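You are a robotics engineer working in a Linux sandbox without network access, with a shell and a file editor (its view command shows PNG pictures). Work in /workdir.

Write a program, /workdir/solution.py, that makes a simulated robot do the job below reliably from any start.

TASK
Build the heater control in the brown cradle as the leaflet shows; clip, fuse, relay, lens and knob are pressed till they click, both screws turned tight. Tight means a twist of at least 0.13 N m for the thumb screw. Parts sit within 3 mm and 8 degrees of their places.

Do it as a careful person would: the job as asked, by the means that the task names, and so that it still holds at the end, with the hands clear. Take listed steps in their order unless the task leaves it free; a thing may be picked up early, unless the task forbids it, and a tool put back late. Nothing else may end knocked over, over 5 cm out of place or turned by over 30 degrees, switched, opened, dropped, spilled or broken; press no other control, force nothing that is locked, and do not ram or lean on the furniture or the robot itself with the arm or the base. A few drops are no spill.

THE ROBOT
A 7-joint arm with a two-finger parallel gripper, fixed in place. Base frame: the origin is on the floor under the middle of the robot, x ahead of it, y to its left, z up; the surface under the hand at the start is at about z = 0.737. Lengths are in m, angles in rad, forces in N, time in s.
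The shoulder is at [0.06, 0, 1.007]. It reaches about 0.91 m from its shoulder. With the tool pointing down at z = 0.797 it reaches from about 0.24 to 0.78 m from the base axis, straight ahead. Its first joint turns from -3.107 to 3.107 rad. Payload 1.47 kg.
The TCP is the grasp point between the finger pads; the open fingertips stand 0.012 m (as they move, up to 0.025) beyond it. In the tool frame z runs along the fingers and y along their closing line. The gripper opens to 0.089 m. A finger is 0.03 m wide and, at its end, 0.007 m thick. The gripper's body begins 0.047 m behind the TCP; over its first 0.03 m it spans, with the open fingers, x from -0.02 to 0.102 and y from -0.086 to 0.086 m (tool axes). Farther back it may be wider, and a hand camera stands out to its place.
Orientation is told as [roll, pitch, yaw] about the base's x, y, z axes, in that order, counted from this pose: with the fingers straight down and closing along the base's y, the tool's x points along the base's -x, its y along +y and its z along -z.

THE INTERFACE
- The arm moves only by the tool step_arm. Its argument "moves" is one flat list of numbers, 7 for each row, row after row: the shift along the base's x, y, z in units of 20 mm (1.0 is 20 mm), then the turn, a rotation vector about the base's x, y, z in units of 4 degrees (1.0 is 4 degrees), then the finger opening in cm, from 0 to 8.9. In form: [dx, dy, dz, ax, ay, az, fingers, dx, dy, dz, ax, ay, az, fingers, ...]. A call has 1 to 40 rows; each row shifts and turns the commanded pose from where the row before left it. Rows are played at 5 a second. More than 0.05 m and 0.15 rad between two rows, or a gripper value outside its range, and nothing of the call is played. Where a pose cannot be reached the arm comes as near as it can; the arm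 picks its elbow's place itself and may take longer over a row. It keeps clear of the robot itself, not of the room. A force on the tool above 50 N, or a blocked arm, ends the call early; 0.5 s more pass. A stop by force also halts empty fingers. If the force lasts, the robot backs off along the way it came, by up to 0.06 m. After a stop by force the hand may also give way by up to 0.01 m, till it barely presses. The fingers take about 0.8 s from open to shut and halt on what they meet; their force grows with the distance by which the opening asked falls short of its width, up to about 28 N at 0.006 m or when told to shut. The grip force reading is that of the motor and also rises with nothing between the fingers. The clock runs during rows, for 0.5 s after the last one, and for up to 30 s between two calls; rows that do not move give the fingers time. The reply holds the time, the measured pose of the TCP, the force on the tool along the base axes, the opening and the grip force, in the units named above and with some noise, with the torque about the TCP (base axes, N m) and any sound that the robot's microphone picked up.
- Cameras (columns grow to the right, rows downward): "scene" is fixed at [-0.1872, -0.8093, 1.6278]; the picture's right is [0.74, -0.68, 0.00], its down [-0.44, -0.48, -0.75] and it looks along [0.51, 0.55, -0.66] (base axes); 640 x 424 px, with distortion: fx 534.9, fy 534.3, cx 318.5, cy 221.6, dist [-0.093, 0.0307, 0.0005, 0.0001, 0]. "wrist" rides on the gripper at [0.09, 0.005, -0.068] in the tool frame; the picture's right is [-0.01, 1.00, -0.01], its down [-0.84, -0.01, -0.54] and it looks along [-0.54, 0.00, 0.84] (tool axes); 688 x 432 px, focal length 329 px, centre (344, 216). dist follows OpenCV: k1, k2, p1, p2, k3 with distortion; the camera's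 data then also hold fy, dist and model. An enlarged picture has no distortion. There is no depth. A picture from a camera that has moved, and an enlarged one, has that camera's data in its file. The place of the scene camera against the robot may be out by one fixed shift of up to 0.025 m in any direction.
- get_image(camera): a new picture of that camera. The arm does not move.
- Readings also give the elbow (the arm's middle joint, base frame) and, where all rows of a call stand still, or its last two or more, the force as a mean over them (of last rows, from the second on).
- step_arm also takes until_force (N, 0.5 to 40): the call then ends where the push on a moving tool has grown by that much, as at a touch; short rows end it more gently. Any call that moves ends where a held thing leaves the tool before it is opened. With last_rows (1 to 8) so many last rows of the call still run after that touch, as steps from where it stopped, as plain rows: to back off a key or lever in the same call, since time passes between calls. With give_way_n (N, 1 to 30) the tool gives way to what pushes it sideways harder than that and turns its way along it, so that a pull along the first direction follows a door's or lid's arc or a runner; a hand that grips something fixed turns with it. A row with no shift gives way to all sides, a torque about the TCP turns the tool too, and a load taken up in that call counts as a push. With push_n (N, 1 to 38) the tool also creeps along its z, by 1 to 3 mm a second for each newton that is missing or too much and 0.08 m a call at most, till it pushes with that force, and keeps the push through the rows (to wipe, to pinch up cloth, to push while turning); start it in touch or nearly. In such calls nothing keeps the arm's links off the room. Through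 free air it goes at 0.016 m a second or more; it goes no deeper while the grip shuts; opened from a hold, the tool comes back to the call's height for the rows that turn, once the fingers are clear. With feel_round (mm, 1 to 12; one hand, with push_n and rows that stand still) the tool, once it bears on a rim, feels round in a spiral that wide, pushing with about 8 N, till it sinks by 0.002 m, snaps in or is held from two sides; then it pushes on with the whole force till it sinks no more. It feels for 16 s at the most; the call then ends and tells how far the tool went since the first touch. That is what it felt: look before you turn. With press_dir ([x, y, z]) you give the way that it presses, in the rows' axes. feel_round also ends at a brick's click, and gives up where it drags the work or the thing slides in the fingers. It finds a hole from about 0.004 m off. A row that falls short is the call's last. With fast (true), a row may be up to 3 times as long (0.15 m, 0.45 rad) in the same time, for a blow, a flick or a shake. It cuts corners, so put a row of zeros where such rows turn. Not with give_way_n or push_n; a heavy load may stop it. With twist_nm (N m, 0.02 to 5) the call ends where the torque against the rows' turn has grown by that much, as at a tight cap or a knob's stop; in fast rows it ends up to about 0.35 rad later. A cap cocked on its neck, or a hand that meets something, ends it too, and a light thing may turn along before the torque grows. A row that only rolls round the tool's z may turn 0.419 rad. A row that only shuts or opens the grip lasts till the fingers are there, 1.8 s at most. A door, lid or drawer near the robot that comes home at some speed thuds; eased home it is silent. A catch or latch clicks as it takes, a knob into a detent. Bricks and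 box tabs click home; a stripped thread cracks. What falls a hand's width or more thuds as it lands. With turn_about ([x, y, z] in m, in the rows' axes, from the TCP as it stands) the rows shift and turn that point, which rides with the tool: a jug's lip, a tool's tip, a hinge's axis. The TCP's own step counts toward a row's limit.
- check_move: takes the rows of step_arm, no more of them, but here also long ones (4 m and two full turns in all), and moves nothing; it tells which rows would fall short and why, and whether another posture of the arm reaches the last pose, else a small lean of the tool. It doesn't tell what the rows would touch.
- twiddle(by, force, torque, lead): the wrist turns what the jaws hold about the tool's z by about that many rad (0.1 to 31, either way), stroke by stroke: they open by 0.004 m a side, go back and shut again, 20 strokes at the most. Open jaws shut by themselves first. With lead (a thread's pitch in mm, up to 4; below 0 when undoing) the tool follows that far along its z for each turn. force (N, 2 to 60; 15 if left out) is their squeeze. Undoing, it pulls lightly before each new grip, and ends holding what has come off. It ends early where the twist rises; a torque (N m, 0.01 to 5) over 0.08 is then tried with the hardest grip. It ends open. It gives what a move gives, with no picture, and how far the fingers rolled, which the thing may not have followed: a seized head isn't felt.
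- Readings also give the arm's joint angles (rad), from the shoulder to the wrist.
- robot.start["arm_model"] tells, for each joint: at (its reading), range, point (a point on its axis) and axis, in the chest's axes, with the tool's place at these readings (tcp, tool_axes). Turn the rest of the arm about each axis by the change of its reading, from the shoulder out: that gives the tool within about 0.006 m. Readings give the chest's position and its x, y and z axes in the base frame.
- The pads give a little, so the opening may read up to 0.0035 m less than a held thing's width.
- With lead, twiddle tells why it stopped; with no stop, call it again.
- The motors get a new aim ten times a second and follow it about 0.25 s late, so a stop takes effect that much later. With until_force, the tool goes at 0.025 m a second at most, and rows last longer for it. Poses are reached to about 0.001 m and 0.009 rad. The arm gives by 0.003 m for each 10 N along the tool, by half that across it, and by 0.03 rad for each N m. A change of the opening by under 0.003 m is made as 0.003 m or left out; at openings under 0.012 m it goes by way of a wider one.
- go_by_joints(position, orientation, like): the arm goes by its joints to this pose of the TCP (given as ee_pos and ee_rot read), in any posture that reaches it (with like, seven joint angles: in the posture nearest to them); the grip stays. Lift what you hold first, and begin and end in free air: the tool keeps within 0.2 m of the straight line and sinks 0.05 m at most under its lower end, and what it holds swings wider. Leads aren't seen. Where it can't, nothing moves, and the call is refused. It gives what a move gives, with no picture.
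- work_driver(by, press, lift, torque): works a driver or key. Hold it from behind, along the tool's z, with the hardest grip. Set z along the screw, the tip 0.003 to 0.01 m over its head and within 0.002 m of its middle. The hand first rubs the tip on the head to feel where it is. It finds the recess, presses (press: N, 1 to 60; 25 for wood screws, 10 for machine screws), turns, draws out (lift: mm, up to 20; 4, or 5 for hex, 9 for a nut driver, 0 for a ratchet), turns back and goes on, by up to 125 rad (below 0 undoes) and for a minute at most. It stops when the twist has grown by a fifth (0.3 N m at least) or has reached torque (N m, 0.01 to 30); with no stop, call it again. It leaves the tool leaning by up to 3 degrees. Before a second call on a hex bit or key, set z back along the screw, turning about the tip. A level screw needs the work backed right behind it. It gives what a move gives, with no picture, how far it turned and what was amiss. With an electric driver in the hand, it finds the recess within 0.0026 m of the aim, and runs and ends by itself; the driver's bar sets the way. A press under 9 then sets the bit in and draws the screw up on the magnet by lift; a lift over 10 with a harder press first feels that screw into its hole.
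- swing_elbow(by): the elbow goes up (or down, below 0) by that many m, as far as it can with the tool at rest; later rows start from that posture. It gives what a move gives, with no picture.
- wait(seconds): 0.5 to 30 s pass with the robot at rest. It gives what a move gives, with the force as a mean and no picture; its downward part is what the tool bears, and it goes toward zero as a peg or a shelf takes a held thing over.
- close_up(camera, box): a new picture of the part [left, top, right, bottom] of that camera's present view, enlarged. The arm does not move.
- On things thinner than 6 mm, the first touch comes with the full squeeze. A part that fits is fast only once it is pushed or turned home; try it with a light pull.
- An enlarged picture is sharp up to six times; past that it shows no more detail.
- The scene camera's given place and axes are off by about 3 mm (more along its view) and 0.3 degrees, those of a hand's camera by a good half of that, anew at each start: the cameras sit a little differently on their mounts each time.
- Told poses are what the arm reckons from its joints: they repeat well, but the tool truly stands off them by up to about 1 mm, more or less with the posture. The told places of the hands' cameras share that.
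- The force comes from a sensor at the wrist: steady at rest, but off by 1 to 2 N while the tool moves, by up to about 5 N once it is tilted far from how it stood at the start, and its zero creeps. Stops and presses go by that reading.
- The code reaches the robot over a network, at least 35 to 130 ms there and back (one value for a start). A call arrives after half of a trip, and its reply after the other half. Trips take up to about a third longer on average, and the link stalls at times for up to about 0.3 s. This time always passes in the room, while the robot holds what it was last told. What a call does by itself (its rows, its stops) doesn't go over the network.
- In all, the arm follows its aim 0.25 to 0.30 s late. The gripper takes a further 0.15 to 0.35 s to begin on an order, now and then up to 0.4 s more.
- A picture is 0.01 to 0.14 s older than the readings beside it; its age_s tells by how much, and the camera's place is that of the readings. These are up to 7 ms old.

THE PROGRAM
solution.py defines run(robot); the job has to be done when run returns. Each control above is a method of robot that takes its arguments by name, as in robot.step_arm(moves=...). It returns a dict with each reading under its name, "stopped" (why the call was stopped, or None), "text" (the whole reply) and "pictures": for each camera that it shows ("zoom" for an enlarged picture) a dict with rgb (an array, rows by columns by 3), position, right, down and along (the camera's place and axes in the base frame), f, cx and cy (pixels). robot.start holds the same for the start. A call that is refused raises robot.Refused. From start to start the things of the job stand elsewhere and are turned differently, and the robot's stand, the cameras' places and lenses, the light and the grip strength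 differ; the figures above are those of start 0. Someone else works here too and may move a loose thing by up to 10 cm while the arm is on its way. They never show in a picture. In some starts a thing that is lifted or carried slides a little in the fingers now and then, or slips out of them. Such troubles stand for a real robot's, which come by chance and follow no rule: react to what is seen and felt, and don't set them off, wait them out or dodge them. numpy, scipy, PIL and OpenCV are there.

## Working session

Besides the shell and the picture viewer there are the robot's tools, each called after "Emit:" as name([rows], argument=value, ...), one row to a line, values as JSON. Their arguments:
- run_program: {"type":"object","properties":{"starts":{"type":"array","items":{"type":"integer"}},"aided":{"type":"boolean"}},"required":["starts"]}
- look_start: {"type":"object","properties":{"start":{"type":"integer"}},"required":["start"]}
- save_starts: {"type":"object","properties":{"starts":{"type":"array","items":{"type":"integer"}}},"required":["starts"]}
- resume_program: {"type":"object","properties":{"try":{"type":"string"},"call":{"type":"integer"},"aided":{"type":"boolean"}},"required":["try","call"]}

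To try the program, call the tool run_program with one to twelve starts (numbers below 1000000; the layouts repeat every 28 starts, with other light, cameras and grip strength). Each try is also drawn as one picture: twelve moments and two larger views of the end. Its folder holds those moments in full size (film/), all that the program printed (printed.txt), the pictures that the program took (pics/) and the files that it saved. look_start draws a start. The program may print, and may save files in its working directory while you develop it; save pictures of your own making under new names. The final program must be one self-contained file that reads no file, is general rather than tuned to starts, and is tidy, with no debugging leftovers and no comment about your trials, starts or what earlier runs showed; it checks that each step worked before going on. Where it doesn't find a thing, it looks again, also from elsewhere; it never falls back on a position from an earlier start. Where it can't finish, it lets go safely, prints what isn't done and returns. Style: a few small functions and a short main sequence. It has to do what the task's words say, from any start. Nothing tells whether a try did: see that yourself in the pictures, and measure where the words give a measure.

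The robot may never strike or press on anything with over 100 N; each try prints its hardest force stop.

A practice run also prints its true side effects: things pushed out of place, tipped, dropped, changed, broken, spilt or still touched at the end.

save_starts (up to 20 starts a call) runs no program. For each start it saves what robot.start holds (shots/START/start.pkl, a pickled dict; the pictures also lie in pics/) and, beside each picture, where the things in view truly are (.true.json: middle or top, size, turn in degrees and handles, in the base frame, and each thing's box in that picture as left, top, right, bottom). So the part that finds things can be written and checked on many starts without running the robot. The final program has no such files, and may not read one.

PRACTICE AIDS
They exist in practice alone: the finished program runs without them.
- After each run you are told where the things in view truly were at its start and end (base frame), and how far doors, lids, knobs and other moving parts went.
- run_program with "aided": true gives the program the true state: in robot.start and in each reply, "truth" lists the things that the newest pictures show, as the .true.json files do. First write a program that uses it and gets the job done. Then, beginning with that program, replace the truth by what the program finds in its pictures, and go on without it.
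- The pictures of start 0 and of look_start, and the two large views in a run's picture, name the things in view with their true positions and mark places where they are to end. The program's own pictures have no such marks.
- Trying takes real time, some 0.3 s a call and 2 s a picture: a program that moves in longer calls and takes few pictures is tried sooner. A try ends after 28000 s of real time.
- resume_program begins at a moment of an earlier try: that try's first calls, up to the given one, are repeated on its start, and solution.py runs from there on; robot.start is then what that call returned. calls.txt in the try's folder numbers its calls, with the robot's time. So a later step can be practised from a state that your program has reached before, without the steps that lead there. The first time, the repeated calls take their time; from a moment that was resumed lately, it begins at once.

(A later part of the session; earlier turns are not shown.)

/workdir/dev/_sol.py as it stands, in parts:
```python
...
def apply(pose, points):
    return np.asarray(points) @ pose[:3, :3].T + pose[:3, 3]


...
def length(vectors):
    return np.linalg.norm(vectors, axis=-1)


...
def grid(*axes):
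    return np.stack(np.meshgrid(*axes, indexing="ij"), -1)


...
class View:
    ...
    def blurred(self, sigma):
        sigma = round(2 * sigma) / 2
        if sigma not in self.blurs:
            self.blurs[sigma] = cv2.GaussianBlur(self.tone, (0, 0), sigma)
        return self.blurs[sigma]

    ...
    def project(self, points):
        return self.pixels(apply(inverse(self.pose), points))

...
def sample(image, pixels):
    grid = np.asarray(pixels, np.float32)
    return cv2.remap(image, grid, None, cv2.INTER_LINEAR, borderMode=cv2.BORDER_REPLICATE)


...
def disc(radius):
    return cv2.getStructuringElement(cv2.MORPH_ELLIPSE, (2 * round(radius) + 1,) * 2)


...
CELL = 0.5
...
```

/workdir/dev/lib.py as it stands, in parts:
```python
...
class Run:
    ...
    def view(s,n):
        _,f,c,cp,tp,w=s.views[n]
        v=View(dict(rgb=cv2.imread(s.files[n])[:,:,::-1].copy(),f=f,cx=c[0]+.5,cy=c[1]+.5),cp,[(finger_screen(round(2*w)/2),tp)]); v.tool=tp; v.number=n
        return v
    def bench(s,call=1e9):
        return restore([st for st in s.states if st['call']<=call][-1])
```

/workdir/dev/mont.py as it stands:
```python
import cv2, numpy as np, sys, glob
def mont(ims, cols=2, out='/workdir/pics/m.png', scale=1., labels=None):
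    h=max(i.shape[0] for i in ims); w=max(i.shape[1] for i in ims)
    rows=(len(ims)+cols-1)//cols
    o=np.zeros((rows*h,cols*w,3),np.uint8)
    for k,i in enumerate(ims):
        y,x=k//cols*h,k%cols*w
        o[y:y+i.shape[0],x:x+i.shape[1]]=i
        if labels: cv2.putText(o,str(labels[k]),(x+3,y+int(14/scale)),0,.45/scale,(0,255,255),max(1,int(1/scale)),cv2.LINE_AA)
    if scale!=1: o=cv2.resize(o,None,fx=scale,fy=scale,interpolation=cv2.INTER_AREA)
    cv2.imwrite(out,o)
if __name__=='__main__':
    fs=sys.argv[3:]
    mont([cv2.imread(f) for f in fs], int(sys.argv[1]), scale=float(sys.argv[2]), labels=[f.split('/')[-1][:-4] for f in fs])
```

```bash
cd /workdir/dev && cat src/h_grip.py src/j_main.py
```

```text
# ---------------------------------------------------------------- choosing how to take a part

MARGINS = {3.0: 0.0, 1.5: 0.1, 0.5: 0.25}       # room round the fingers, and the cost of having no more
LEANS = 0, -5, 10, -10, -15, 20, -20, -25, 30, -30, 40, 50, 60


@dataclass
class Station:
    """A pose of a part at which the hand takes it or lets it go."""
    cost: float
    pose: np.ndarray
    lift: float         # how much higher than wished the hand must be there
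    opening: float
    twist: float


@dataclass
class Grip:
    merit: float
    in_hand: np.ndarray
    width: float
    start: Station
    goal: Station


def alike_poses(kind, pose):
    return [pose @ turn(yaw * Z) for yaw in range(0, 360, 360 // kind.alike)]


def levelled(kind, pose):
    """The nearest pose in which a part of this kind rests on level ground."""
    up = pose[2, :3]
    if kind.jaws:
        rests = X, Y, Z, -X, -Y, -Z
    else:
        rests = apply(turn(heading(up) * Z), [Z, *kind.ups])
    return pose @ tipped(max(rests, key=up.dot), up)


def upright(thing):
    return thing.pose[2, 2] > 0.9


def jaw_face(bench, thing, way):
    """The width that jaws closing along `way` meet, and points 1 mm apart on the face that they bear on."""
    kind, shape = thing.kind, thing.shape
    width, depth, bottom, top = bench.scale * np.array(kind.hold)
    middle, size = (bottom + top) / 2 * Z, np.array([width, depth, top - bottom])
    whole = way[2] or kind.jaws and np.abs(np.dot(kind.jaws, way)).max() < 0.9
    if whole:
        middle, size = shape.middle, shape.high - shape.low
    across = X if way[2] else np.cross(way, Z)
    axes = np.array([across, np.cross(way, across)])
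    sides = length(axes * size) * (bool(kind.jaws or way[2]), 1)
    face = middle + grid(*(spaced(-side / 2, side / 2, 1) for side in sides)).reshape(-1, 2) @ axes
    end = way * (size / 2 - 0.5)
    return length(way * size), face[shape.contains(face + end) & shape.contains(face - end)] if whole else face


def wished_hold(pose, way, width, face, lean, offset):
    """The part's pose in the hand when the fingers reach as far down its face as is useful."""
    placed, facing = apply(pose, face), heading(pose[:3, :3] @ way) - 90
    over_bottom = 15 * abs(np.sin(np.radians(lean))) if pose[2, 2] > 0.9 else -7
    height = max(placed[:, 2].min() + over_bottom, placed[:, 2].max() - 13)
    tool = shift(*placed.mean(0)[:2], height) @ turn(facing * Z) @ shift(offset) @ hand_turn(0, lean)
    return shift(z=fingertip(width)) @ inverse(tool) @ pose


def roomiest(bench, relief, poses, in_hand, width, twist, steepest=71):
    """The best of a part's poses for the hand that holds it, or None if it can be at none of them."""
    stations = []
    for pose in poses:
        tool = pose @ inverse(in_hand)
        lean = facing_and_lean(tool)[1]
        if abs(tool[2, 1]) > 0.05 or not max(-34, -steepest) < lean < steepest or not bench.arm.reaches(tool):
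            continue
        _, bend, new_twist = bench.arm.posture(tool)
        for margin, cost in MARGINS.items():
            opening = width + 2 * margin + 2.2
            lift = max(0, relief.lift(bench.hand(width, opening, margin), tool))
            cost += lift / 10 + abs(new_twist - twist) / 2000 + max(0, 50 - bend) / 300 + max(0, lean - 60) / 50
            stations.append(Station(cost, pose, lift, opening, new_twist))
            if not lift:
                break
    return min(stations, key=lambda station: station.cost, default=None)


def tried_grip(bench, relief, starts, goals, in_hand, width, face, steepest):
    """The grip that is nearest to the wished one and leaves the hand clear at both ends, or None."""
    start = roomiest(bench, relief, starts, in_hand, width, bench.arm.wrist_turn(bench.arm.aim))
    if start is None or start.lift > 14:
        return None
    in_hand = in_hand @ shift(*(-start.lift * start.pose[2, :3]))
    goal = roomiest(bench, relief, goals, in_hand, width, start.twist, steepest)
    if goal is None:
        return None
    in_hand = in_hand @ shift(*(-goal.lift * goal.pose[2, :3]))
    if relief.lift(bench.hand(width, start.opening, 0.5), start.pose @ inverse(in_hand)) > 0.01:
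        return None
    ridge = np.linalg.matrix_rank(face - face[0], 0.1) == 1
    x, _, z = apply(in_hand, face).T
    borne = (np.abs(x) < 15 - 4 * ridge) & (z < fingertip(width) - ridge)
    bearing = min(1, borne.sum() / min(0.8 * len(face), 10 if ridge else 140))
    costs = start.cost + goal.cost - (start.lift + goal.lift) / 10
    return Grip(bearing - costs, in_hand, width, start, goal) if bearing > 0.14 else None


def plan_grip(bench, thing, goals, steepest=71, pose=None):
    """The best grip by which a part can be taken from where it lies to one of the goals, or None."""
    kind, relief, best = thing.kind, bench.relief(thing), None
    pose = levelled(kind, thing.pose if pose is None else pose)
    if pose[2, 2] > 0.9:
        starts = alike_poses(kind, pose)
        ways = [apply(turn(yaw * Z), Y) for yaw in range(0, 360 // kind.alike, 90 if kind.jaws else 20)]
    else:
        starts, ways = [pose], [way for way in (X, Y, Z, -X, -Y, -Z) if abs(way @ pose[2, :3]) < 0.1]
    options = sorted((abs(lean) / 100 + abs(offset) / 70 + 0.3 * abs(way[2]), lean, offset, i)
                     for lean in LEANS for offset in range(-12, 13, 3) for i, way in enumerate(ways))
    faces = [jaw_face(bench, thing, way) for way in ways]
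    for cost, lean, offset, i in options:
        if best and 1 - cost < best.merit + 0.02:
            break
        if faces[i][0] < 75:
            in_hand = wished_hold(pose, ways[i], *faces[i], lean, offset)
            grip = tried_grip(bench, relief, starts, goals, in_hand, *faces[i], steepest)
            if grip and (best is None or grip.merit - cost > best.merit):
                grip.merit, best = grip.merit - cost, grip
    return best


def free_places(bench, thing, up):
    """For each of a few clear and handy spots on the bench, the poses in which a part could be left there."""
    spots = apply(bench.frame, grid(*(np.arange(low + 60, high - 60, 20) for low, high in bench.AREA), 0).reshape(-1, 3))
    spots = spots[np.abs(length((spots - bench.arm.shoulder)[:, :2]) - 500) < 130]
    others = np.vstack([apply(other.pose, other.shape.edges[::4, :3]) for other in bench.things if other is not thing])
    room = KDTree(others[:, :2]).query(spots[:, :2])[0]
    merit = np.minimum(room, thing.shape.radius + 60) - length(spots - thing.middle) / 10
    rest, relief, outline = thing.shape.lying(tipped(up, Z)), bench.relief(thing), thing.shape.room(10)
    for _ in range(8):
        spot = spots[merit.argmax()]
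        merit[length(spots - spot) < 50] = -np.inf
        poses = [shift(*spot) @ turn(yaw * Z) @ rest for yaw in range(0, 360, 30)]
        yield [pose for pose in poses if relief.under(apply(pose, outline)).max() < bench.level + 1]


def grip_to_stand(bench, thing, pose):
    """A grip that tips a lying part so far that it settles on its foot, or stands it in the rack if it has
    no foot to speak of. A part that is on its head is laid down first."""
    up, shape = levelled(thing.kind, pose)[2, :3], thing.shape
    if up[2] < -0.9:
        goals = sum(itertools.islice(free_places(bench, thing, min(thing.kind.ups, key=lambda up: abs(up[2]))), 3), [])
    elif thing.name in ("screw", "plunger"):
        goals = [shift(z=bench.level + 14 * bench.scale - hole[2, 3]) @ goal
                 for hole in bench.rack_poses(thing.name) for goal in alike_poses(thing.kind, hole)]
    else:
        slope = (shape.solids[0].corners @ up).max() / shape.high[2]
        goals = sum(itertools.islice(free_places(bench, thing, unit(Z + min(slope, 0.35) * up)), 3), [])
    relief, outline = bench.relief(thing), shape.hull(-1)
    return plan_grip(bench, thing, [goal for goal in goals if relief.lift(outline, goal) < 1], pose=pose)


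def grips_aside(bench, thing):
    """Grips that move a part, lying as it does, to clear spots and turn it in various ways."""
    for poses in free_places(bench, thing, levelled(thing.kind, thing.pose)[2, :3]):
        while grip := plan_grip(bench, thing, poses):
            yield grip
            poses = [pose for pose in poses if angle(pose, grip.goal.pose) > 40]


def grip_for_another(bench, thing, next_grip=lambda pose: True):
    """A grip that moves a part to a pose from which next_grip(pose) finds a way on, or None."""
    return next((grip for grip in itertools.islice(grips_aside(bench, thing), 10) if next_grip(grip.goal.pose)), None)


# ---------------------------------------------------------------- the job

def locate(bench, name):
    """A loose part of this kind; any that are missing are looked for again, on the work first."""
    def all_known():
        return len(bench.loose(name)) >= bench.lacks(name)

    if not all_known():
        for _ in range(5):
            outline = fallen_on_work(bench)
            if outline is None:
                break
            fish_out(bench, name, outline)
        survey(bench, all_known, [bench.last_seen[name]] if name in bench.last_seen else [])
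    if not bench.loose(name):
        raise Trouble(f"no {name} is to be seen")
    return min(bench.loose(name), key=lambda thing: length(thing.middle - bench.arm.aim[:3, 3]) - 500 * upright(thing))


def in_cradle(bench, thing):
    """Whether a small part is over the cradle."""
    place = apply(inverse(bench.frame), thing.middle)
    return thing.shape.radius < 50 and np.all(np.abs(place[:2]) < bench.things[0].shape.high[:2])


def make_room(bench, thing):
    """Deals with a part that cannot be gripped where it lies: moves its neighbour, or else drags the part."""
    outline = KDTree(apply(thing.pose, thing.shape.room(0)))
    for other in bench.loose():
        if other is not thing and outline.query(apply(other.pose, other.shape.room(0)))[0].min() < 22:
            other = examine(bench, other)
            if grip := grip_for_another(bench, other):
                return carry_aside(bench, other, grip)
    drag(bench, thing)


def move_on(bench, thing, grip):
    show('aside', thing, grip)  #DEV
    if grip:
        carry_aside(bench, thing, grip)
    else:
        make_room(bench, thing)


def stand_up(bench, thing):
    """Stands a part on its foot, or first lays it where a sounder grip can do that."""
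    def sound(least, pose):
        grip = grip_to_stand(bench, thing, pose)
        return grip if grip and grip.merit > least else None

    grips = (sound(least, thing.pose) or grip_for_another(bench, thing, functools.partial(sound, least))
             for least in (-0.15, -0.5, -np.inf))
    move_on(bench, thing, next(filter(None, grips), None))


def advance(bench):
    """Takes a part one move nearer to the seat that is next; tells whether it is there."""
    seat = bench.seat
    strays = [thing for thing in bench.loose() if thing.name != seat.name and in_cradle(bench, thing)]
    thing, goal = examine(bench, strays[0] if strays else locate(bench, seat.name)), bench.seat_pose(seat)

    def grip_to_fit(pose):
        goals = alike_poses(thing.kind, shift(z=seat.drop) @ goal)
        return plan_grip(bench, thing, goals, 32 if thing.shape.radius > 50 else 12, pose)

    if not strays and sits(thing, goal, 9 if thing.name == "screw" else 4):
        secure(bench, thing, goal)
        thing.pose, thing.fixed = goal, True
    elif in_cradle(bench, thing) and not bench.lacks("chassis"):
        bench.forget(thing)
        fish_out(bench, thing.name, apply(thing.pose, thing.shape.hull(1)))
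    elif strays or thing.kind.marks and not thing.read and not read_marks(bench, thing):
        move_on(bench, thing, grip_for_another(bench, thing))
    elif not upright(thing):
        stand_up(bench, thing)
    elif grip := grip_to_fit(thing.pose):
        show('grip', thing, grip)  #DEV
        install(bench, thing, grip)
        thing.pose, thing.fixed = goal, True
    else:
        move_on(bench, thing, grip_for_another(bench, thing, grip_to_fit))
    return thing.fixed


def fit_part(bench, seat):
    bench.seat, bench.work, bench.arm.clicked = seat, picture_work(bench), False
    for _ in range(14):
        try:
            free_hand(bench)
            if advance(bench):
                return
        except Trouble as trouble:
            print(f"{seat.name}: {trouble}")
            patience(trouble)  #DEV
        save(bench, f'during {seat.name}')  #DEV
    raise Trouble(f"the {seat.name} could not be fitted")


def withdraw(arm, bench):
    """Puts down what is still held and takes the hand well clear."""
    if bench:
        with contextlib.suppress(Trouble):
            free_hand(bench)
    inward = heading(arm.shoulder - arm.aim[:3, 3])
    place = arm.shoulder - 450 * apply(turn(inward * Z), X)
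    arm.rise(80, 20)
    arm.follow(arm.sweep(arm.aim, shift(*place[:2], BENCH_HEIGHT + 330) @ hand_turn(facing_and_lean(arm.aim)[0])))


def run(robot):
    arm, bench, fitted = Arm(robot), None, 0
    try:
        bench = meet_bench(arm)
        survey(bench, lambda: len(bench.things) == len(STEPS) + 3)
        feel_level(bench)
        for seat in STEPS:
            fit_part(bench, seat)
            fitted += 1
    except Trouble as trouble:
        print(f"Stopped, as {trouble}. Not fitted: {', '.join(seat.name for seat in STEPS[fitted:])}.")
    withdraw(arm, bench)
```

```bash
cd /workdir/dev && cat src/i_handle.py
```

```text
# ---------------------------------------------------------------- handling parts

def settle(arm, goal):
    """Comes down to a pose till the hand is as near to it as the joints' friction allows."""
    for _ in range(4):
        carefully(arm.follow([*between(arm.aim, shift(z=4) @ goal, 5), shift(z=2) @ goal, goal], until_force=6))
        log('  settle', (arm.pose - goal)[:3, 3], rotation_vector(inverse(goal) @ arm.pose))  #DEV
        if length((arm.pose - goal)[:2, 3]) < 0.4:
            return


def take(bench, thing, grip):
    """Looks at a part once more from over it, and picks it up."""
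    arm, shape, tool = bench.arm, thing.shape, grip.start.pose @ inverse(grip.in_hand)
    thing.pose = thing.pose @ inverse(levelled(thing.kind, thing.pose)) @ grip.start.pose
    above = shift(z=bench.relief().lift(bench.hand(0, grip.start.opening, 3), tool) + 4)
    arm.opening = grip.start.opening
    travel(bench, shift(z=12) @ above @ tool)
    views = [bench.screened(arm.view(thing.middle, shape.radius + 5), thing)]
    tilt = 0.1 if bench.height(thing) < 3 else 2
    thing.pose = refine(views, shape, thing.pose, (2, 2, 0.02, tilt, tilt, 4), (3, 2, 1.5, 1, 0.6, 0.4))
    log(' take', thing.name, views[0].number, agreement(views, shape, thing.pose), 'foot', bench.height(thing), thing.pose[2, :3], apply(thing.pose - grip.start.pose, shape.middle))  #DEV
    if agreement(views, shape, thing.pose) < 0.35:
        raise Trouble(f"the {thing.name} has moved")
    tool = levelled(thing.kind, thing.pose) @ inverse(grip.in_hand)
    if grip.start.opening < grip.width + 6:
        settle(arm, above @ tool)
    else:
        arm.move(above @ tool, 8)
    arm.move(inverse(above) @ arm.aim, 4, until_force=4)
    if arm.pose[2, 3] > tool[2, 3] + 2:
        raise Trouble(f"the fingers met something by the {thing.name}")
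    arm.set_fingers(0)
    log(' shut', arm.width, grip.width, (inverse(arm.pose) @ tool)[:3, 3], arm.force)  #DEV
    if abs(arm.width + 1 - grip.width) > 3:
        arm.set_fingers(grip.start.opening)
        raise Trouble(f"the jaws missed the {thing.name}")
    bench.held, bench.grip = thing, grip
    bench.in_hand = shift(*(inverse(arm.pose) @ tool)[:3, 3] * (1, 0, 1)) @ grip.in_hand
    bench.in_hand = seen_hold(bench, (1, 0.5, 0.02, 0.15, 0.3, 0.3))
    carefully(arm.rise(above[2, 3] + 6, 6))


def carefully(stopped):
    if stopped:
        raise Trouble(f"the arm stopped: {stopped}")


def seen_hold(bench, spread):
    """The held part's pose in the hand; it may be off by `spread`: ahead, sideways, up, and about these."""
    arm, thing = bench.arm, bench.held
    thing.pose = arm.pose @ bench.in_hand
    views = [bench.screened(arm.view(thing.middle, thing.shape.radius + 6), thing)]
    seen = refine(views, thing.shape, thing.pose, spread, (2.5, 2, 1.5, 1, 0.6, 0.4, 0.3),
                  turn(facing_and_lean(arm.pose)[0] * Z))
    log(' hold', thing.name, views[0].number, agreement(views, thing.shape, seen), (hand_turn(facing_and_lean(arm.pose)[0]))[:3, :3].T @ (apply(seen, thing.shape.middle) - thing.middle), rotation_vector(inverse(arm.pose) @ seen @ inverse(bench.in_hand)), arm.width)  #DEV
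    if agreement(views, thing.shape, seen) < 0.3 or arm.width < bench.grip.width - 4:
        raise Trouble(f"the {thing.name} has slipped")
    thing.pose = seen
    if thing.name == "knob" and upright(thing):
        with contextlib.suppress(Trouble):
            read_pointer(views[0], thing)
    return inverse(arm.pose) @ thing.pose


def check_hold(bench):
    """Takes note if the held part has slid in the fingers."""
    seen = seen_hold(bench, (0.03, 0.3, 3, 0.15, 4, 0.3))
    gaps = length(apply(seen - bench.in_hand, bench.held.shape.corners))
    if gaps.mean() > 0.9 or angle(seen, bench.in_hand) > 3:
        bench.in_hand = seen


def true_goal(bench, goal, hosts):
    """A pose on other things, corrected by where the camera sees them from here."""
    view, change, depth = bench.arm.view(goal[:3, 3], 35 + bench.held.shape.radius), np.eye(4), 0.03
    for host in (bench.named(name)[0] for name in hosts):
        views = [bench.screened(view, host)]
        seen = refine(views, host.shape, change @ host.pose, (1, 1, depth, 0.1, 0.1, 1), (2, 1.5, 1, 0.7, 0.5, 0.3))
        log(' host', host.name, view.number, agreement(views, host.shape, seen), bench.frame[:3, :3].T @ (seen @ inverse(host.pose) @ goal - goal)[:3, 3], rotation_vector(inverse(host.pose) @ seen))  #DEV
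        if agreement(views, host.shape, seen) > 0.3:
            change, depth = seen @ inverse(host.pose), 0.02
    return change @ goal


def bring(bench, goal, hosts=()):
    """Carries the held part to just over a pose; returns the pose as measured from there."""
    arm, thing = bench.arm, bench.held
    above = shift(z=max(0, bench.relief().lift(thing.shape.room(2), goal)) + 2.5)
    if thing.name == "cover" and hosts:
        travel(bench, shift(*(25 * Z - 70 * bench.frame[:3, 1])) @ above @ goal @ inverse(bench.in_hand))
        thing.pose = arm.pose @ bench.in_hand
        goal, hosts = true_goal(bench, goal, hosts), ()
    travel(bench, shift(z=6) @ above @ goal @ inverse(bench.in_hand))
    check_hold(bench)
    if hosts:
        goal = true_goal(bench, goal, hosts)
    settle(arm, above @ goal @ inverse(bench.in_hand))
    return goal


def misfit(bench, goal):
    """How far the held part is from a pose, along the cradle's axes."""
    return bench.frame[:3, :3].T @ (bench.arm.pose @ bench.in_hand - goal)[:3, 3]


def let_go(bench, pose):
    arm, thing = bench.arm, bench.held
    arm.set_fingers(bench.grip.goal.opening)
    thing.pose, bench.held = pose, None
    arm.rise(bench.relief().lift(bench.load(), arm.aim) + 14, 6)


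def insert(bench, goal, hosts, proud, force):
    """Brings the held part to a pose, measuring anew if it does not go in; returns the pose as measured."""
    for attempts in (range(6), [0, *range(6, 13)], range(13)):
        seen = bring(bench, goal, hosts)
        if feel_in(bench, seen, attempts, proud, force):
            return seen
    raise Trouble(f"the {bench.held.name} does not go in")


def carry_aside(bench, thing, grip):
    take(bench, thing, grip)
    if apply(grip.goal.pose, thing.shape.corners)[:, 2].min() > bench.level + 3:
        insert(bench, grip.goal.pose, ("rack",), 1.2, 3)
        let_go(bench, shift(z=-6) @ grip.goal.pose)
    else:
        put_down(bench, grip.goal.pose)


def put_down(bench, pose):
    """Leaves the held part on the bench."""
    thing = bench.held
    travel(bench, shift(z=12) @ pose @ inverse(bench.in_hand))
    bench.arm.rise(-14, 1.5, until_force=3)
    log(' put', misfit(bench, pose), bench.arm.force)  #DEV
    rest = levelled(thing.kind, pose)
    let_go(bench, shift(z=bench.level - apply(rest, thing.shape.corners)[:, 2].min()) @ rest)


def free_hand(bench):
    """After a trouble: puts down the part that is held, or notes where it has left the jaws."""
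    arm, thing = bench.arm, bench.held
    if thing is None:
        return
    thing.pose = arm.pose @ bench.in_hand
    if arm.width < 2:
        bench.held = None
        return bench.forget(thing)
    stations = (roomiest(bench, bench.relief(), poses, bench.grip.in_hand, arm.width, arm.wrist_turn(arm.aim))
                for poses in free_places(bench, thing, bench.grip.start.pose[2, :3]))
    bench.grip.goal = next(filter(None, stations), bench.grip.start)
    put_down(bench, bench.grip.goal.pose)


def feel_in(bench, goal, attempts, proud, force):
    """Lowers the held part to less than `proud` over its place; where it meets a rim it tries beside that spot."""
    arm = bench.arm
    for attempt in attempts:
        aside = apply(turn(137.5 * attempt * Z), 0.7 * np.sqrt(max(0, attempt - 1)) * X)
        tool = shift(*aside) @ goal @ inverse(bench.in_hand)
        if attempt:
            over = shift(z=misfit(bench, goal)[2] + 2) @ tool
            arm.follow([shift(z=3) @ arm.aim, shift(z=2) @ over, over])
        arm.move(shift(z=-1.5) @ tool, 1.5, until_force=force)
        log(' down', attempt, misfit(bench, goal), arm.force)  #DEV
        if arm.width < bench.grip.width - 4:
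            raise Trouble(f"the {bench.held.name} has slipped")
        if misfit(bench, goal)[2] < proud:
            return True
    return False


def press_home(bench, thing):
    """Presses on a part with the shut fingers, harder and harder, till it clicks or has sunk to its place."""
    arm = bench.arm
    tool = shift(*thing.pose[:3, 3]) @ hand_turn(facing_and_lean(arm.aim)[0])
    tool = shift(z=bench.relief().lift(bench.hand(0, 0, 0), tool)) @ tool

    def home(proud):
        return arm.clicked if thing.kind.clicks else arm.pose[2, 3] < tool[2, 3] + proud

    arm.set_fingers(0)
    travel(bench, shift(z=14) @ tool)
    settle(arm, shift(z=7) @ tool)
    arm.move(shift(z=-2) @ tool, 2, until_force=4)
    log(' touch', (arm.pose - tool)[:3, 3])  #DEV
    touch, started = arm.aim, arm.pose[2, 3] < tool[2, 3] + 5
    while started and not home(0.4) and arm.force[2] < 39 and arm.aim[2, 3] > touch[2, 3] - 30:
        arm.move(shift(*(0.12 * arm.force[:2]), -2) @ arm.aim)
    log(' press', arm.clicked, (arm.pose - tool)[:3, 3], arm.force, (arm.aim - touch)[:3, 3])  #DEV
    done = home(1.5)
    arm.follow([*between(arm.aim, touch, 4), *between(touch, shift(z=20) @ touch, 8)])
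    return done


def tighten(bench, screw):
    """Turns a screw that stands in its hole, by a grip that fits its head when it is down; tells if it is tight."""
    arm, (width, _, bottom, _) = bench.arm, bench.scale * np.array(screw.kind.hold)
    place = apply(screw.pose, (bottom + 2.8 + fingertip(width)) * Z)
    arm.opening = width + 8
    travel(bench, shift(*(place + 25 * Z)) @ hand_turn(heading(arm.shoulder - place)))
    for _ in range(6):
        settle(arm, shift(*place) @ hand_turn(facing_and_lean(arm.aim)[0]))
        if stopped := arm.twiddle(12):
            break
    arm.set_fingers(width + 8)
    arm.rise(30)
    return "rose to the torque" in stopped


def sits(thing, goal, proud=3):
    """Whether a part is within the leaflet's tolerance of a pose, or at most `proud` over it."""
    gap = apply(thing.pose - goal, thing.shape.middle)
    turned = min(angle(thing.pose, pose) for pose in alike_poses(thing.kind, goal))
    if length(gap) < 20: log(' seat', thing.name, gap, turned)  #DEV
    return length(gap[:2]) < 3 and gap[2] < proud and turned < (14 if thing.kind.alike > 4 else 7)


def secure(bench, thing, goal, proud=True):
    """Presses or screws a part that is in its seat home if it needs that, and checks that it sits there."""
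    thing.pose, screw = goal, thing.name == "screw"
    if proud and not any((tighten if screw else press_home)(bench, thing) for _ in range(2)):
        raise Trouble(f"the {thing.name} does not go home")
    seen = still_there(bench, bench.arm.view(thing.middle, thing.shape.radius + 8), thing) and sits(thing, goal)
    if not (seen or screw or thing.kind.clicks):
        raise Trouble(f"the {thing.name} does not sit in its place")


def start_screw(bench, goal, hosts):
    """Feels the cover with the held screw's tip, sets the screw in deeper than that and starts its thread."""
    beside = shift(*(goal - bench.frame)[:2, 3] / 10, 18) @ goal
    travel(bench, beside @ inverse(bench.in_hand))
    check_hold(bench)
    bench.arm.touch_down(12)
    log(' top', misfit(bench, goal), bench.arm.force)  #DEV
    goal = insert(bench, goal, hosts, misfit(bench, goal)[2] - 3.3, 10)
    bench.arm.twiddle(4)
    return goal


def install(bench, thing, grip):
    arm, seat = bench.arm, bench.seat
    take(bench, thing, grip)
    arm.clicked, goal = False, shift(z=-seat.drop) @ grip.goal.pose
    if thing.name == "screw":
        goal, home = start_screw(bench, goal, seat.hosts), False
    else:
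        goal = insert(bench, goal, seat.hosts, 3.6, 10)
        home = arm.clicked if thing.kind.clicks else misfit(bench, goal)[2] < 1
    DEV['goal'] = goal; save(bench, f'in {thing.name}')  #DEV
    let_go(bench, goal)
    secure(bench, thing, goal, not home)


def pinches(bench, outline):
    """Cost, opening and pose of upright grips across an outline, each as deep down as there is room."""
    arm, relief = bench.arm, bench.relief()
    for facing, offset in itertools.product(range(0, 360, 10), range(-24, 25, 3)):
        axes = shift(*outline.mean(0)) @ turn(facing * Z) @ shift(offset)
        x, y, _ = apply(inverse(axes), outline).T
        if np.mean(np.abs(x) < 15) > 0.45:
            low, high = y[np.abs(x) < 16].min(), y[np.abs(x) < 16].max()
            tool, opening = axes @ shift(y=(low + high) / 2) @ DOWN, round(high - low + 5)
            tool = shift(z=relief.lift(bench.hand(0, opening, 1), tool)) @ tool
            if arm.reaches(tool):
                yield tool[2, 3] + opening / 2 + abs(offset) / 6 + effort(arm, tool) / 40, opening, tool


def fish_out(bench, name, outline):
    """Pinches a part that lies anyhow on the work, and leaves it on the bench."""
    arm, thing = bench.arm, Thing(name, bench.shapes[name], shift(*outline.mean(0)))
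    _, arm.opening, tool = min(pinches(bench, outline), key=lambda pinch: pinch[0])
    travel(bench, shift(z=50) @ tool)
    arm.move(tool, 4, until_force=4)
    log('fish', name, arm.opening, apply(inverse(bench.frame), tool[:3, 3]), (arm.pose - tool)[:3, 3])  #DEV
    arm.set_fingers(0)
    log(' pinched', arm.width, arm.force)  #DEV
    arm.rise(bench.level + 150 - arm.aim[2, 3], 8)
    if arm.width > 2:
        spot = bench.last_seen[name] = next(filter(None, free_places(bench, thing, Z)))[0][:3, 3]
        travel(bench, shift(*(spot + 150 * Z)) @ hand_turn(heading(arm.shoulder - spot)))
        arm.rise(-124, 4, until_force=3)
        arm.set_fingers(arm.width + 25)
        arm.rise(70)


def drag(bench, thing):
    """Draws a part over the bench with the fingertips, toward the robot if that way is clear."""
    arm, others = bench.arm, bench.relief(thing)
    inward, outline = heading(arm.shoulder - thing.middle), apply(thing.pose, thing.shape.room(3))
    opening = 20.0 * (thing.shape.radius > 50)
    hand = bench.hand(opening, opening, 0)
    for aside, reach, lean, facing in itertools.product((0, 25, -25, 50, -50, 90, -90, 135, -135, 180), (130, 70),
                                                        (0, 15, 25, 35, 45), (0, 45, -45, 90, -90)):
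        way = apply(turn((inward + aside) * Z), reach * X)
        if others.under(outline + np.linspace(0.1 * way, way, 20)[:, None]).max() > bench.level + 1:
            continue
        tool = shift(*thing.middle) @ hand_turn(inward + facing, lean) @ shift(15 * np.sign(lean), 0, -fingertip(opening))
        tool = shift(z=bench.relief().lift(hand, tool)) @ tool
        if all(arm.reaches(pose) and others.lift(hand, pose) < -3 for pose in between(tool, shift(*way) @ tool, 5)):
            arm.opening = opening
            travel(bench, shift(z=12) @ tool)
            arm.rise(-20, 2, until_force=2)
            arm.rise(-2.5)
            log(' drag', thing.name, aside, reach, lean, facing, (arm.pose - tool)[:3, 3], arm.force)  #DEV
            arm.move(shift(*way) @ arm.aim, 4, until_force=12)
            log(' dragged', (arm.pose - tool)[:3, 3], arm.force)  #DEV
            thing.pose = shift(*(arm.pose - tool)[:2, 3]) @ thing.pose
            arm.rise(30)
            return
    raise Trouble(f"the {thing.name} cannot be gripped")
```

```bash
cd /workdir/dev && cat lg; grep -E "DROPPED|fallen|fish|pinched|BACK|Error|Trouble|TROUBLE|HEARD" ../runs/035_start9/log.txt | cut -c1-200
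```

```text
#!/bin/bash
# lg RUN [from-call] [exclude-regex]
awk -v f=${2:-0} '{n=substr($1,2)+0; if ($1 ~ /^\[/ && n>=f) print}' /workdir/runs/$1/log.txt | grep -Ev "${3:-SAVE|identify}" | sed -E 's/^\[([0-9]+) t[0-9]+ c[0-9]+ r[0-9]+\]/\1/; s/ +/ /g; s/\[ /[/g; s/ \]/]/g; s/([ \[-])0\./\1./g' | cut -c1-200
[375 t605 c1 r292] DROPPED grommet
[377 t608 c1 r294] fallen 362 377 659.0 64.5
[379 t616 c2 r296] fish grommet 36 [50.96 17.38 45.74] [ 0.04 -0.46  0.07]
[380 t617 c2 r298]  pinched 0.0 [ 0.  -0.1  0.7]
[383 t624 c2 r301] fallen 362 383 628.12 3.75 31.5 44.5 5.12 7.0 114.62 44.5 5.5 3.5 1.25
[385 t632 c2 r304] fish grommet 34 [ 46.66 -14.16  45.9 ] [-0.61 -0.21 -0.09]
[386 t633 c2 r305]  pinched 19.2 [ 0.  -0.2  0.5]
[393 t654 c2 r318] fallen 362 393 4.5 23.5 44.0 4.38 7.0 67.88 37.12 3.5 7.25 53.75
[395 t662 c2 r321] fish grommet 15 [-42.95  32.43  50.74] [ 0.09 -0.05 -0.34]
[396 t664 c2 r322]  pinched 0.0 [-0.3 -0.2  0.5]
[402 t669 c11 r337] BACK 2 2
[417 t704 c11 r350] DROPPED lamp
[420 t709 c11 r353] fallen 404 420 124.88
[422 t717 c11 r356] fish lamp 14 [ -7.91 -23.2   56.08] [-0.38 -0.65 -1.17]
[423 t718 c11 r357]  pinched 0.0 [-0.1  0.   0.4]
[427 t727 c11 r361] fallen 404 427 119.75 1.25
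[429 t735 c12 r365] fish lamp 14 [ -7.64 -23.43  56.08] [ 0.15  0.52 -0.97]
[430 t736 c12 r366]  pinched 0.0 [-0.3  0.   0.3]
[433 t744 c12 r369] fallen 404 433 155.5
[435 t751 c12 r372] fish lamp 33 [-11.75 -38.92  45.97] [ 0.35 -0.6   0.14]
[436 t752 c12 r373]  pinched 0.0 [-0.3  0.   0.3]
[443 t758 c33 r405] BACK 0 1
[458 t806 c34 r421] DROPPED plunger
[461 t811 c34 r424] fallen 445 461
[466 t813 c52 r449] BACK 0 1
[481 t857 c53 r466] DROPPED spindle
[483 t861 c53 r468] fallen 468 483 780.12 2.25
[485 t868 c53 r471] fish spindle 31 [51.12 36.27 46.1 ] [-0.24 -0.22 -0.09]
[486 t869 c53 r473]  pinched 6.5 [-0.1 -0.5  4.5]
[493 t890 c53 r486] fallen 468 493
[496 t893 c54 r489] BACK 1 1
[511 t919 c54 r502] DROPPED grommet
[514 t923 c54 r504] fallen 498 514 1.25
[521 t926 c76 r535] BACK 2 2
[525 t952 c76 r539] fallen 523 525
    raise Trouble(f"no {name} is to be seen")
<run_path>.Trouble: no lamp is to be seen
[640 t1198 c183 r758] DROPPED plunger
[643 t1205 c183 r761] fallen 523 643 482.88
[645 t1212 c183 r764] fish plunger 47 [49.85 -0.47 45.74] [-0.44  0.66 -0.53]
[646 t1214 c183 r764]  pinched 0.0 [0.1 0.  0.2]
[649 t1222 c183 r768] fallen 523 649 473.25 47.62
[651 t1229 c183 r771] fish plunger 47 [49.76 -0.29 45.74] [-0.22  0.37  0.97]
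[652 t1231 c183 r772]  pinched 0.0 [-0.1  0.1  0.3]
[656 t1239 c183 r776] fallen 523 656 479.38 3.5
[658 t1247 c184 r778] fish plunger 47 [49.92 -0.76 45.74] [ 0.35  0.13 -0.23]
[659 t1248 c184 r779]  pinched 0.0 [0.  0.1 0.5]
[665 t1254 c200 r805] BACK 1 1
```

```bash
cd /workdir/dev && cat sv.py | head -40; ls ../runs/035_start9/pics | head -20; python3 sv.py 035_start9 362 377 383 393 420 461 483 514 643
```

```text
"""sv.py RUN call[:name,name] ... : montage of the program's pictures with the known things drawn"""
from lib import *
r=Run(sys.argv[1]); ims=[]
for a in sys.argv[2:]:
    n,_,names=a.partition(':'); n=int(n); v=r.view(n); T=r.bench(n).things if names else []
    im=draw(v,[(t.shape,t.pose) for t in T if t.name in names.split(',')])
    cv2.putText(im,str(n),(5,20),0,.6,(0,255,255),2); ims.append(im)
while len(ims)%2 and len(ims)>1: ims.append(0*ims[0])
h,w=ims[0].shape[:2]; ims=[cv2.resize(i,(w,h)) for i in ims]
cv2.imwrite('/workdir/pics/m.png',ims[0] if len(ims)==1 else np.vstack([np.hstack(ims[i:i+2]) for i in range(0,len(ims),2)]))
404_zoom.json
404_zoom.png
407_zoom.json
407_zoom.png
409_zoom.json
409_zoom.png
411_zoom.json
411_zoom.png
415_zoom.json
415_zoom.png
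422_zoom.json
422_zoom.png
429_zoom.json
429_zoom.png
440_zoom.json
440_zoom.png
446_wrist.json
446_wrist.png
447_zoom.json
447_zoom.png
```

View /workdir/pics/m.png

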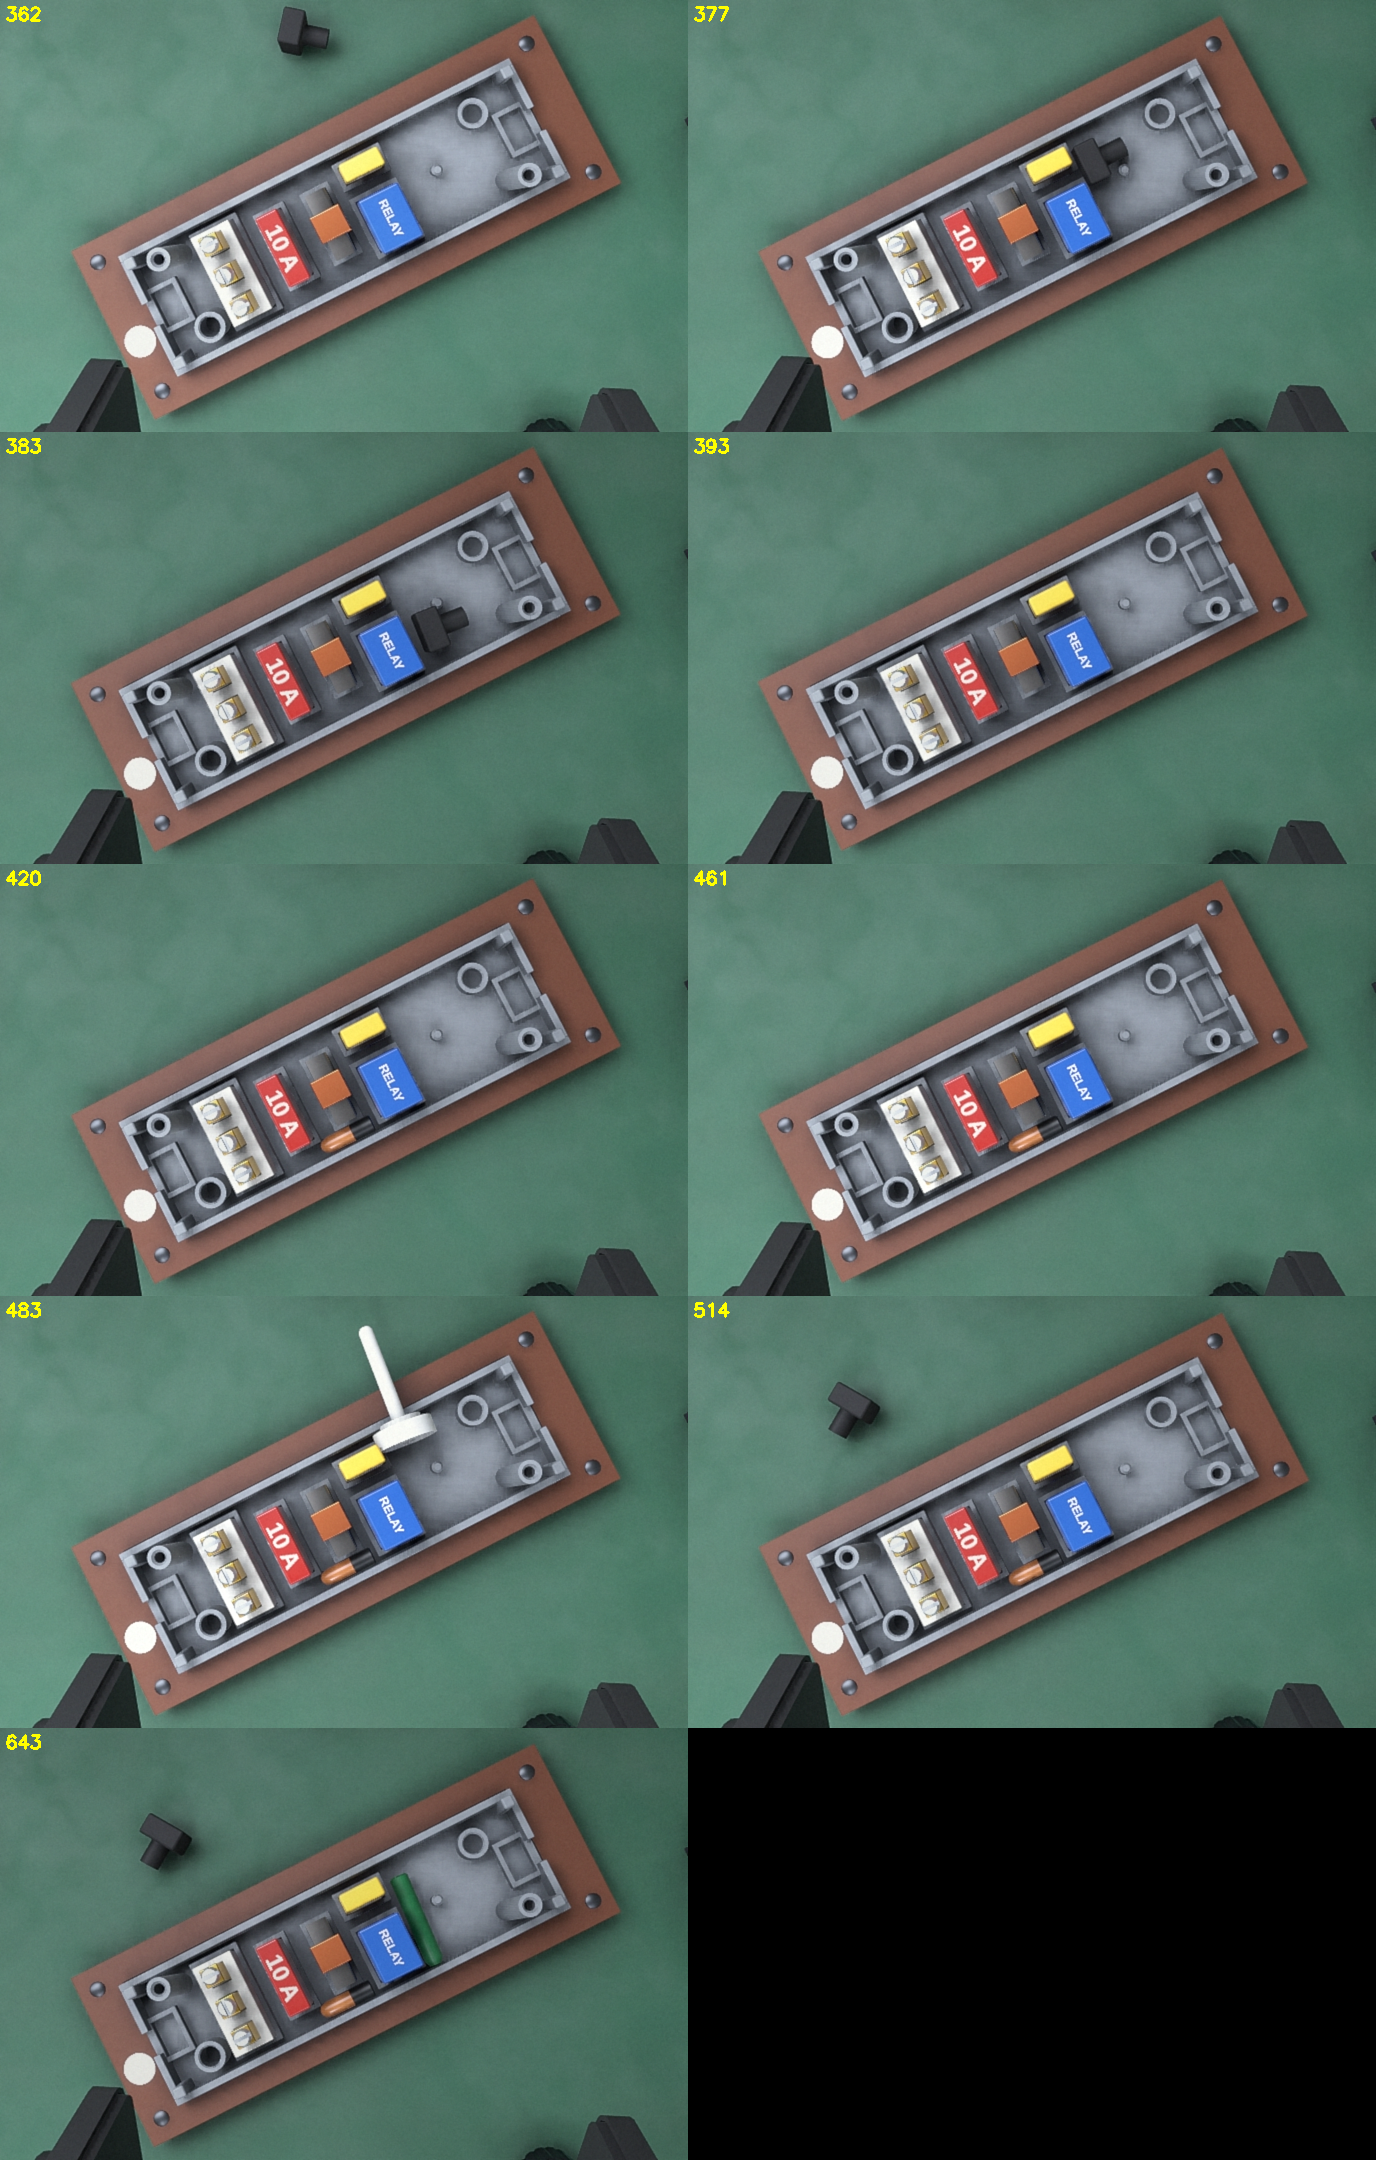

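```bash
cd /workdir/dev && cat ed.py && cat lib.py && cat sm && cat > t_change.py <<'E'
from lib import *
r=Run('035_start9'); b=r.bench(362)
def outl(a,n,rad,thr):
    before,now=r.view(a),r.view(n); x,y,_=b.things[0].shape.high
    cells = apply(b.frame, grid(np.arange(-x, x, CELL), np.arange(-y, y, CELL), 20)[:, :, 0])
    now_,bef=(sample(v.blurred(1.0), v.project(cells)) for v in (now,before))
    now_=now_-np.median(now_-bef,(0,1))
    change=length(now_-np.clip(now_,cv2.erode(bef,disc(rad)),cv2.dilate(bef,disc(rad))))
    mask = cv2.morphologyEx(np.uint8(change > thr), cv2.MORPH_OPEN, disc(2))
    m=cv2.morphologyEx(mask, cv2.MORPH_CLOSE, disc(5))
    o = cv2.findContours(m, cv2.RETR_EXTERNAL, cv2.CHAIN_APPROX_NONE)[0]
    im=np.ascontiguousarray(np.uint8(np.clip(np.exp(now_)-25,0,255))[...,::-1]); cv2.drawContours(im,o,-1,(0,255,0),1)
    return [round(cv2.contourArea(k)*CELL**2) for k in o], im
rows=[]
for rad,thr in((2,.25),(2,.35)):
    ims=[]
    for a,n in((362,377),(362,383),(362,393),(404,420),(445,461),(468,483),(468,493),(523,643)):
        o,im=outl(a,n,rad,thr); print(rad,thr,n,o); ims.append(im)
    rows.append(np.hstack(ims))
cv2.imwrite('/workdir/pics/m.png',np.vstack(rows))
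E
python3 t_change.py
```

```text
def sub(f, *pairs):
    p=f'/workdir/dev/src/{f}.py' if '/' not in f else f; s=open(p).read()
    for a,b in zip(pairs[::2],pairs[1::2]):
        assert s.count(a)==1, (f,s.count(a),a)
        s=s.replace(a,b)
    open(p,'w').write(s)
def redef(f, name, new):
    """replace a top-level def (or delete with new='')"""
    import re
    p=f'/workdir/dev/src/{f}.py'; s=open(p).read()
    m=re.search(r'^def '+name+r'\(.*?(?=\n\n\n|\Z)', s, re.S|re.M); assert m,name
    end=m.end(); tail=s[end:]
    if new: s=s[:m.start()]+new.strip('\n')+(tail or '\n')
    else: s=s[:m.start()]+tail[3:] if tail else s[:m.start()].rstrip('\n')+'\n'
    open(p,'w').write(s)
import glob, sys, pickle, time
sys.path.insert(0,'/workdir/dev')
SRC=''.join(open(f).read() for f in sorted(glob.glob('/workdir/dev/src/*.py')))
open('/workdir/dev/_sol.py','w').write(SRC+open('/workdir/dev/hook.py').read()+'''
def log(*a):
    if DEV.get('verbose'): print(*[round(float(x), 2) if isinstance(x, (float, np.floating)) else x for x in a])
def save(*a): pass
''')
from _sol import *
import _sol
from mont import mont
np.set_printoptions(precision=2, suppress=True, linewidth=200)
def campose(pic):
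    T=np.eye(4); R=np.c_[pic['right'],pic['down'],pic['along']]; u,_,v=np.linalg.svd(R); T[:3,:3]=u@v; T[:3,3]=np.array(pic['position'])*1000; return T
def draw(view, items, gain=1., crop=None, size=None):
    im=np.clip(view.rgb[:,:,::-1]*gain,0,255).astype(np.uint8).copy(); allp=[]
    cs=[view.contour(s,T)[1] for s,T in items]
    o=np.zeros(2); k=1
    if crop and len(cs) and len(cs[0]):
        lo,hi=cs[0].min(0),cs[0].max(0); h=(hi-lo).max()/2*crop; o=(lo+hi)/2-h; k=size/(2*h)
        im=cv2.warpAffine(im,np.array([[k,0,-k*o[0]],[0,k,-k*o[1]]]),(size,size),flags=cv2.INTER_CUBIC)
    for px,col in zip(cs,itertools.cycle([(255,0,255),(0,255,255),(255,255,0),(0,0,255)])):
        for p in (px-o)*k: cv2.circle(im,tuple(np.int32(np.round(p*16))),12,col,-1,cv2.LINE_AA,4)
    return im

class Run:
    def __init__(s,name):
        s.dir=sorted(glob.glob(f'/workdir/runs/{name}'))[-1]
        s.views={v[0]:v for v in load_all(s.dir+'/views.pkl')}
        try: s.states=load_all(s.dir+'/states.pkl')
        except FileNotFoundError: s.states=[]
        files=[f for f in sorted(glob.glob(s.dir+'/pics/*.png'),key=lambda f:int(f.split('/')[-1].split('_')[0])) if '/000_' not in f]
        s.files=dict(zip(sorted(s.views),files[-len(s.views):] if len(files)>=len(s.views) else files))
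    def view(s,n):
        _,f,c,cp,tp,w=s.views[n]
        v=View(dict(rgb=cv2.imread(s.files[n])[:,:,::-1].copy(),f=f,cx=c[0]+.5,cy=c[1]+.5),cp,[(finger_screen(round(2*w)/2),tp)]); v.tool=tp; v.number=n
        return v
    def bench(s,call=1e9):
        return restore([st for st in s.states if st['call']<=call][-1])
#!/usr/bin/env python3
"""sm RUN... : one line per run: per part grips/pecks/final depth/press force, troubles"""
import sys,re,glob
for pat in sys.argv[1:]:
  for d in sorted(glob.glob('/workdir/runs/'+pat),key=lambda d:int(d.split('start')[1])):
    out=[]; cur=''; peck=0; last=''
    for l in open(d+'/log.txt'):
        m=re.match(r'\[(\d+) t(\d+) c(\d+) r(\d+)\] *(.*)',l)
        if not m:
            if 'Error' in l or 'Trouble:' in l: out.append('!!'+l.strip()[-90:])
            continue
        n,t=m[1],m[5]; tail=f't{m[2]} c{m[3]} r{m[4]}'; num=[float(x) for x in re.findall(r'-?\d+\.?\d*',t)]
        if t.startswith('FOUND') and '20 of' not in t: out.append(t[:14])
        if t.startswith('SAVE before'): out.append('|'+t[12:16]); peck=0
        if t.startswith('rack'): out.append(re.sub(r'np.float64|[()]','',re.sub(' +',' ',t)))
        if t.startswith('put'): out.append('p')
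        if t.startswith('dragged'): out.append('D')
        if t.startswith('take'): peck=0
        if t.startswith('down'): peck+=1; last=num[3]
        if t.startswith(('SAVE in','SAVE during')) and peck: out.append((f'x{peck}' if peck>1 else '')+(f'({last:.1f})' if t.startswith('SAVE in') else 'r')); peck=0
        if t.startswith('press'): out.append(f'P{num[5]:.0f}({num[2]:.1f})')
        if t.startswith('seat') and (max(map(abs,num[:3]))>1.5 or 'knob' in t): out.append(f'seat{[round(x,1) for x in num]}')
        if t.startswith('TROUBLE'): out.append(f'<{n} {t[12:48]}>')
    print(d.split('/')[-1],tail,' '.join(out).replace(' |','|'))
2 0.25 377 [758, 20, 11]
2 0.25 383 [754]
2 0.25 393 [34]
2 0.25 420 [211]
2 0.25 461 []
2 0.25 483 [945]
2 0.25 493 []
2 0.25 643 [542]
2 0.35 377 [655, 8, 6]
2 0.35 383 [641]
2 0.35 393 [14]
2 0.35 420 [132]
2 0.35 461 []
2 0.35 483 [802]
2 0.35 493 []
2 0.35 643 [496]
```

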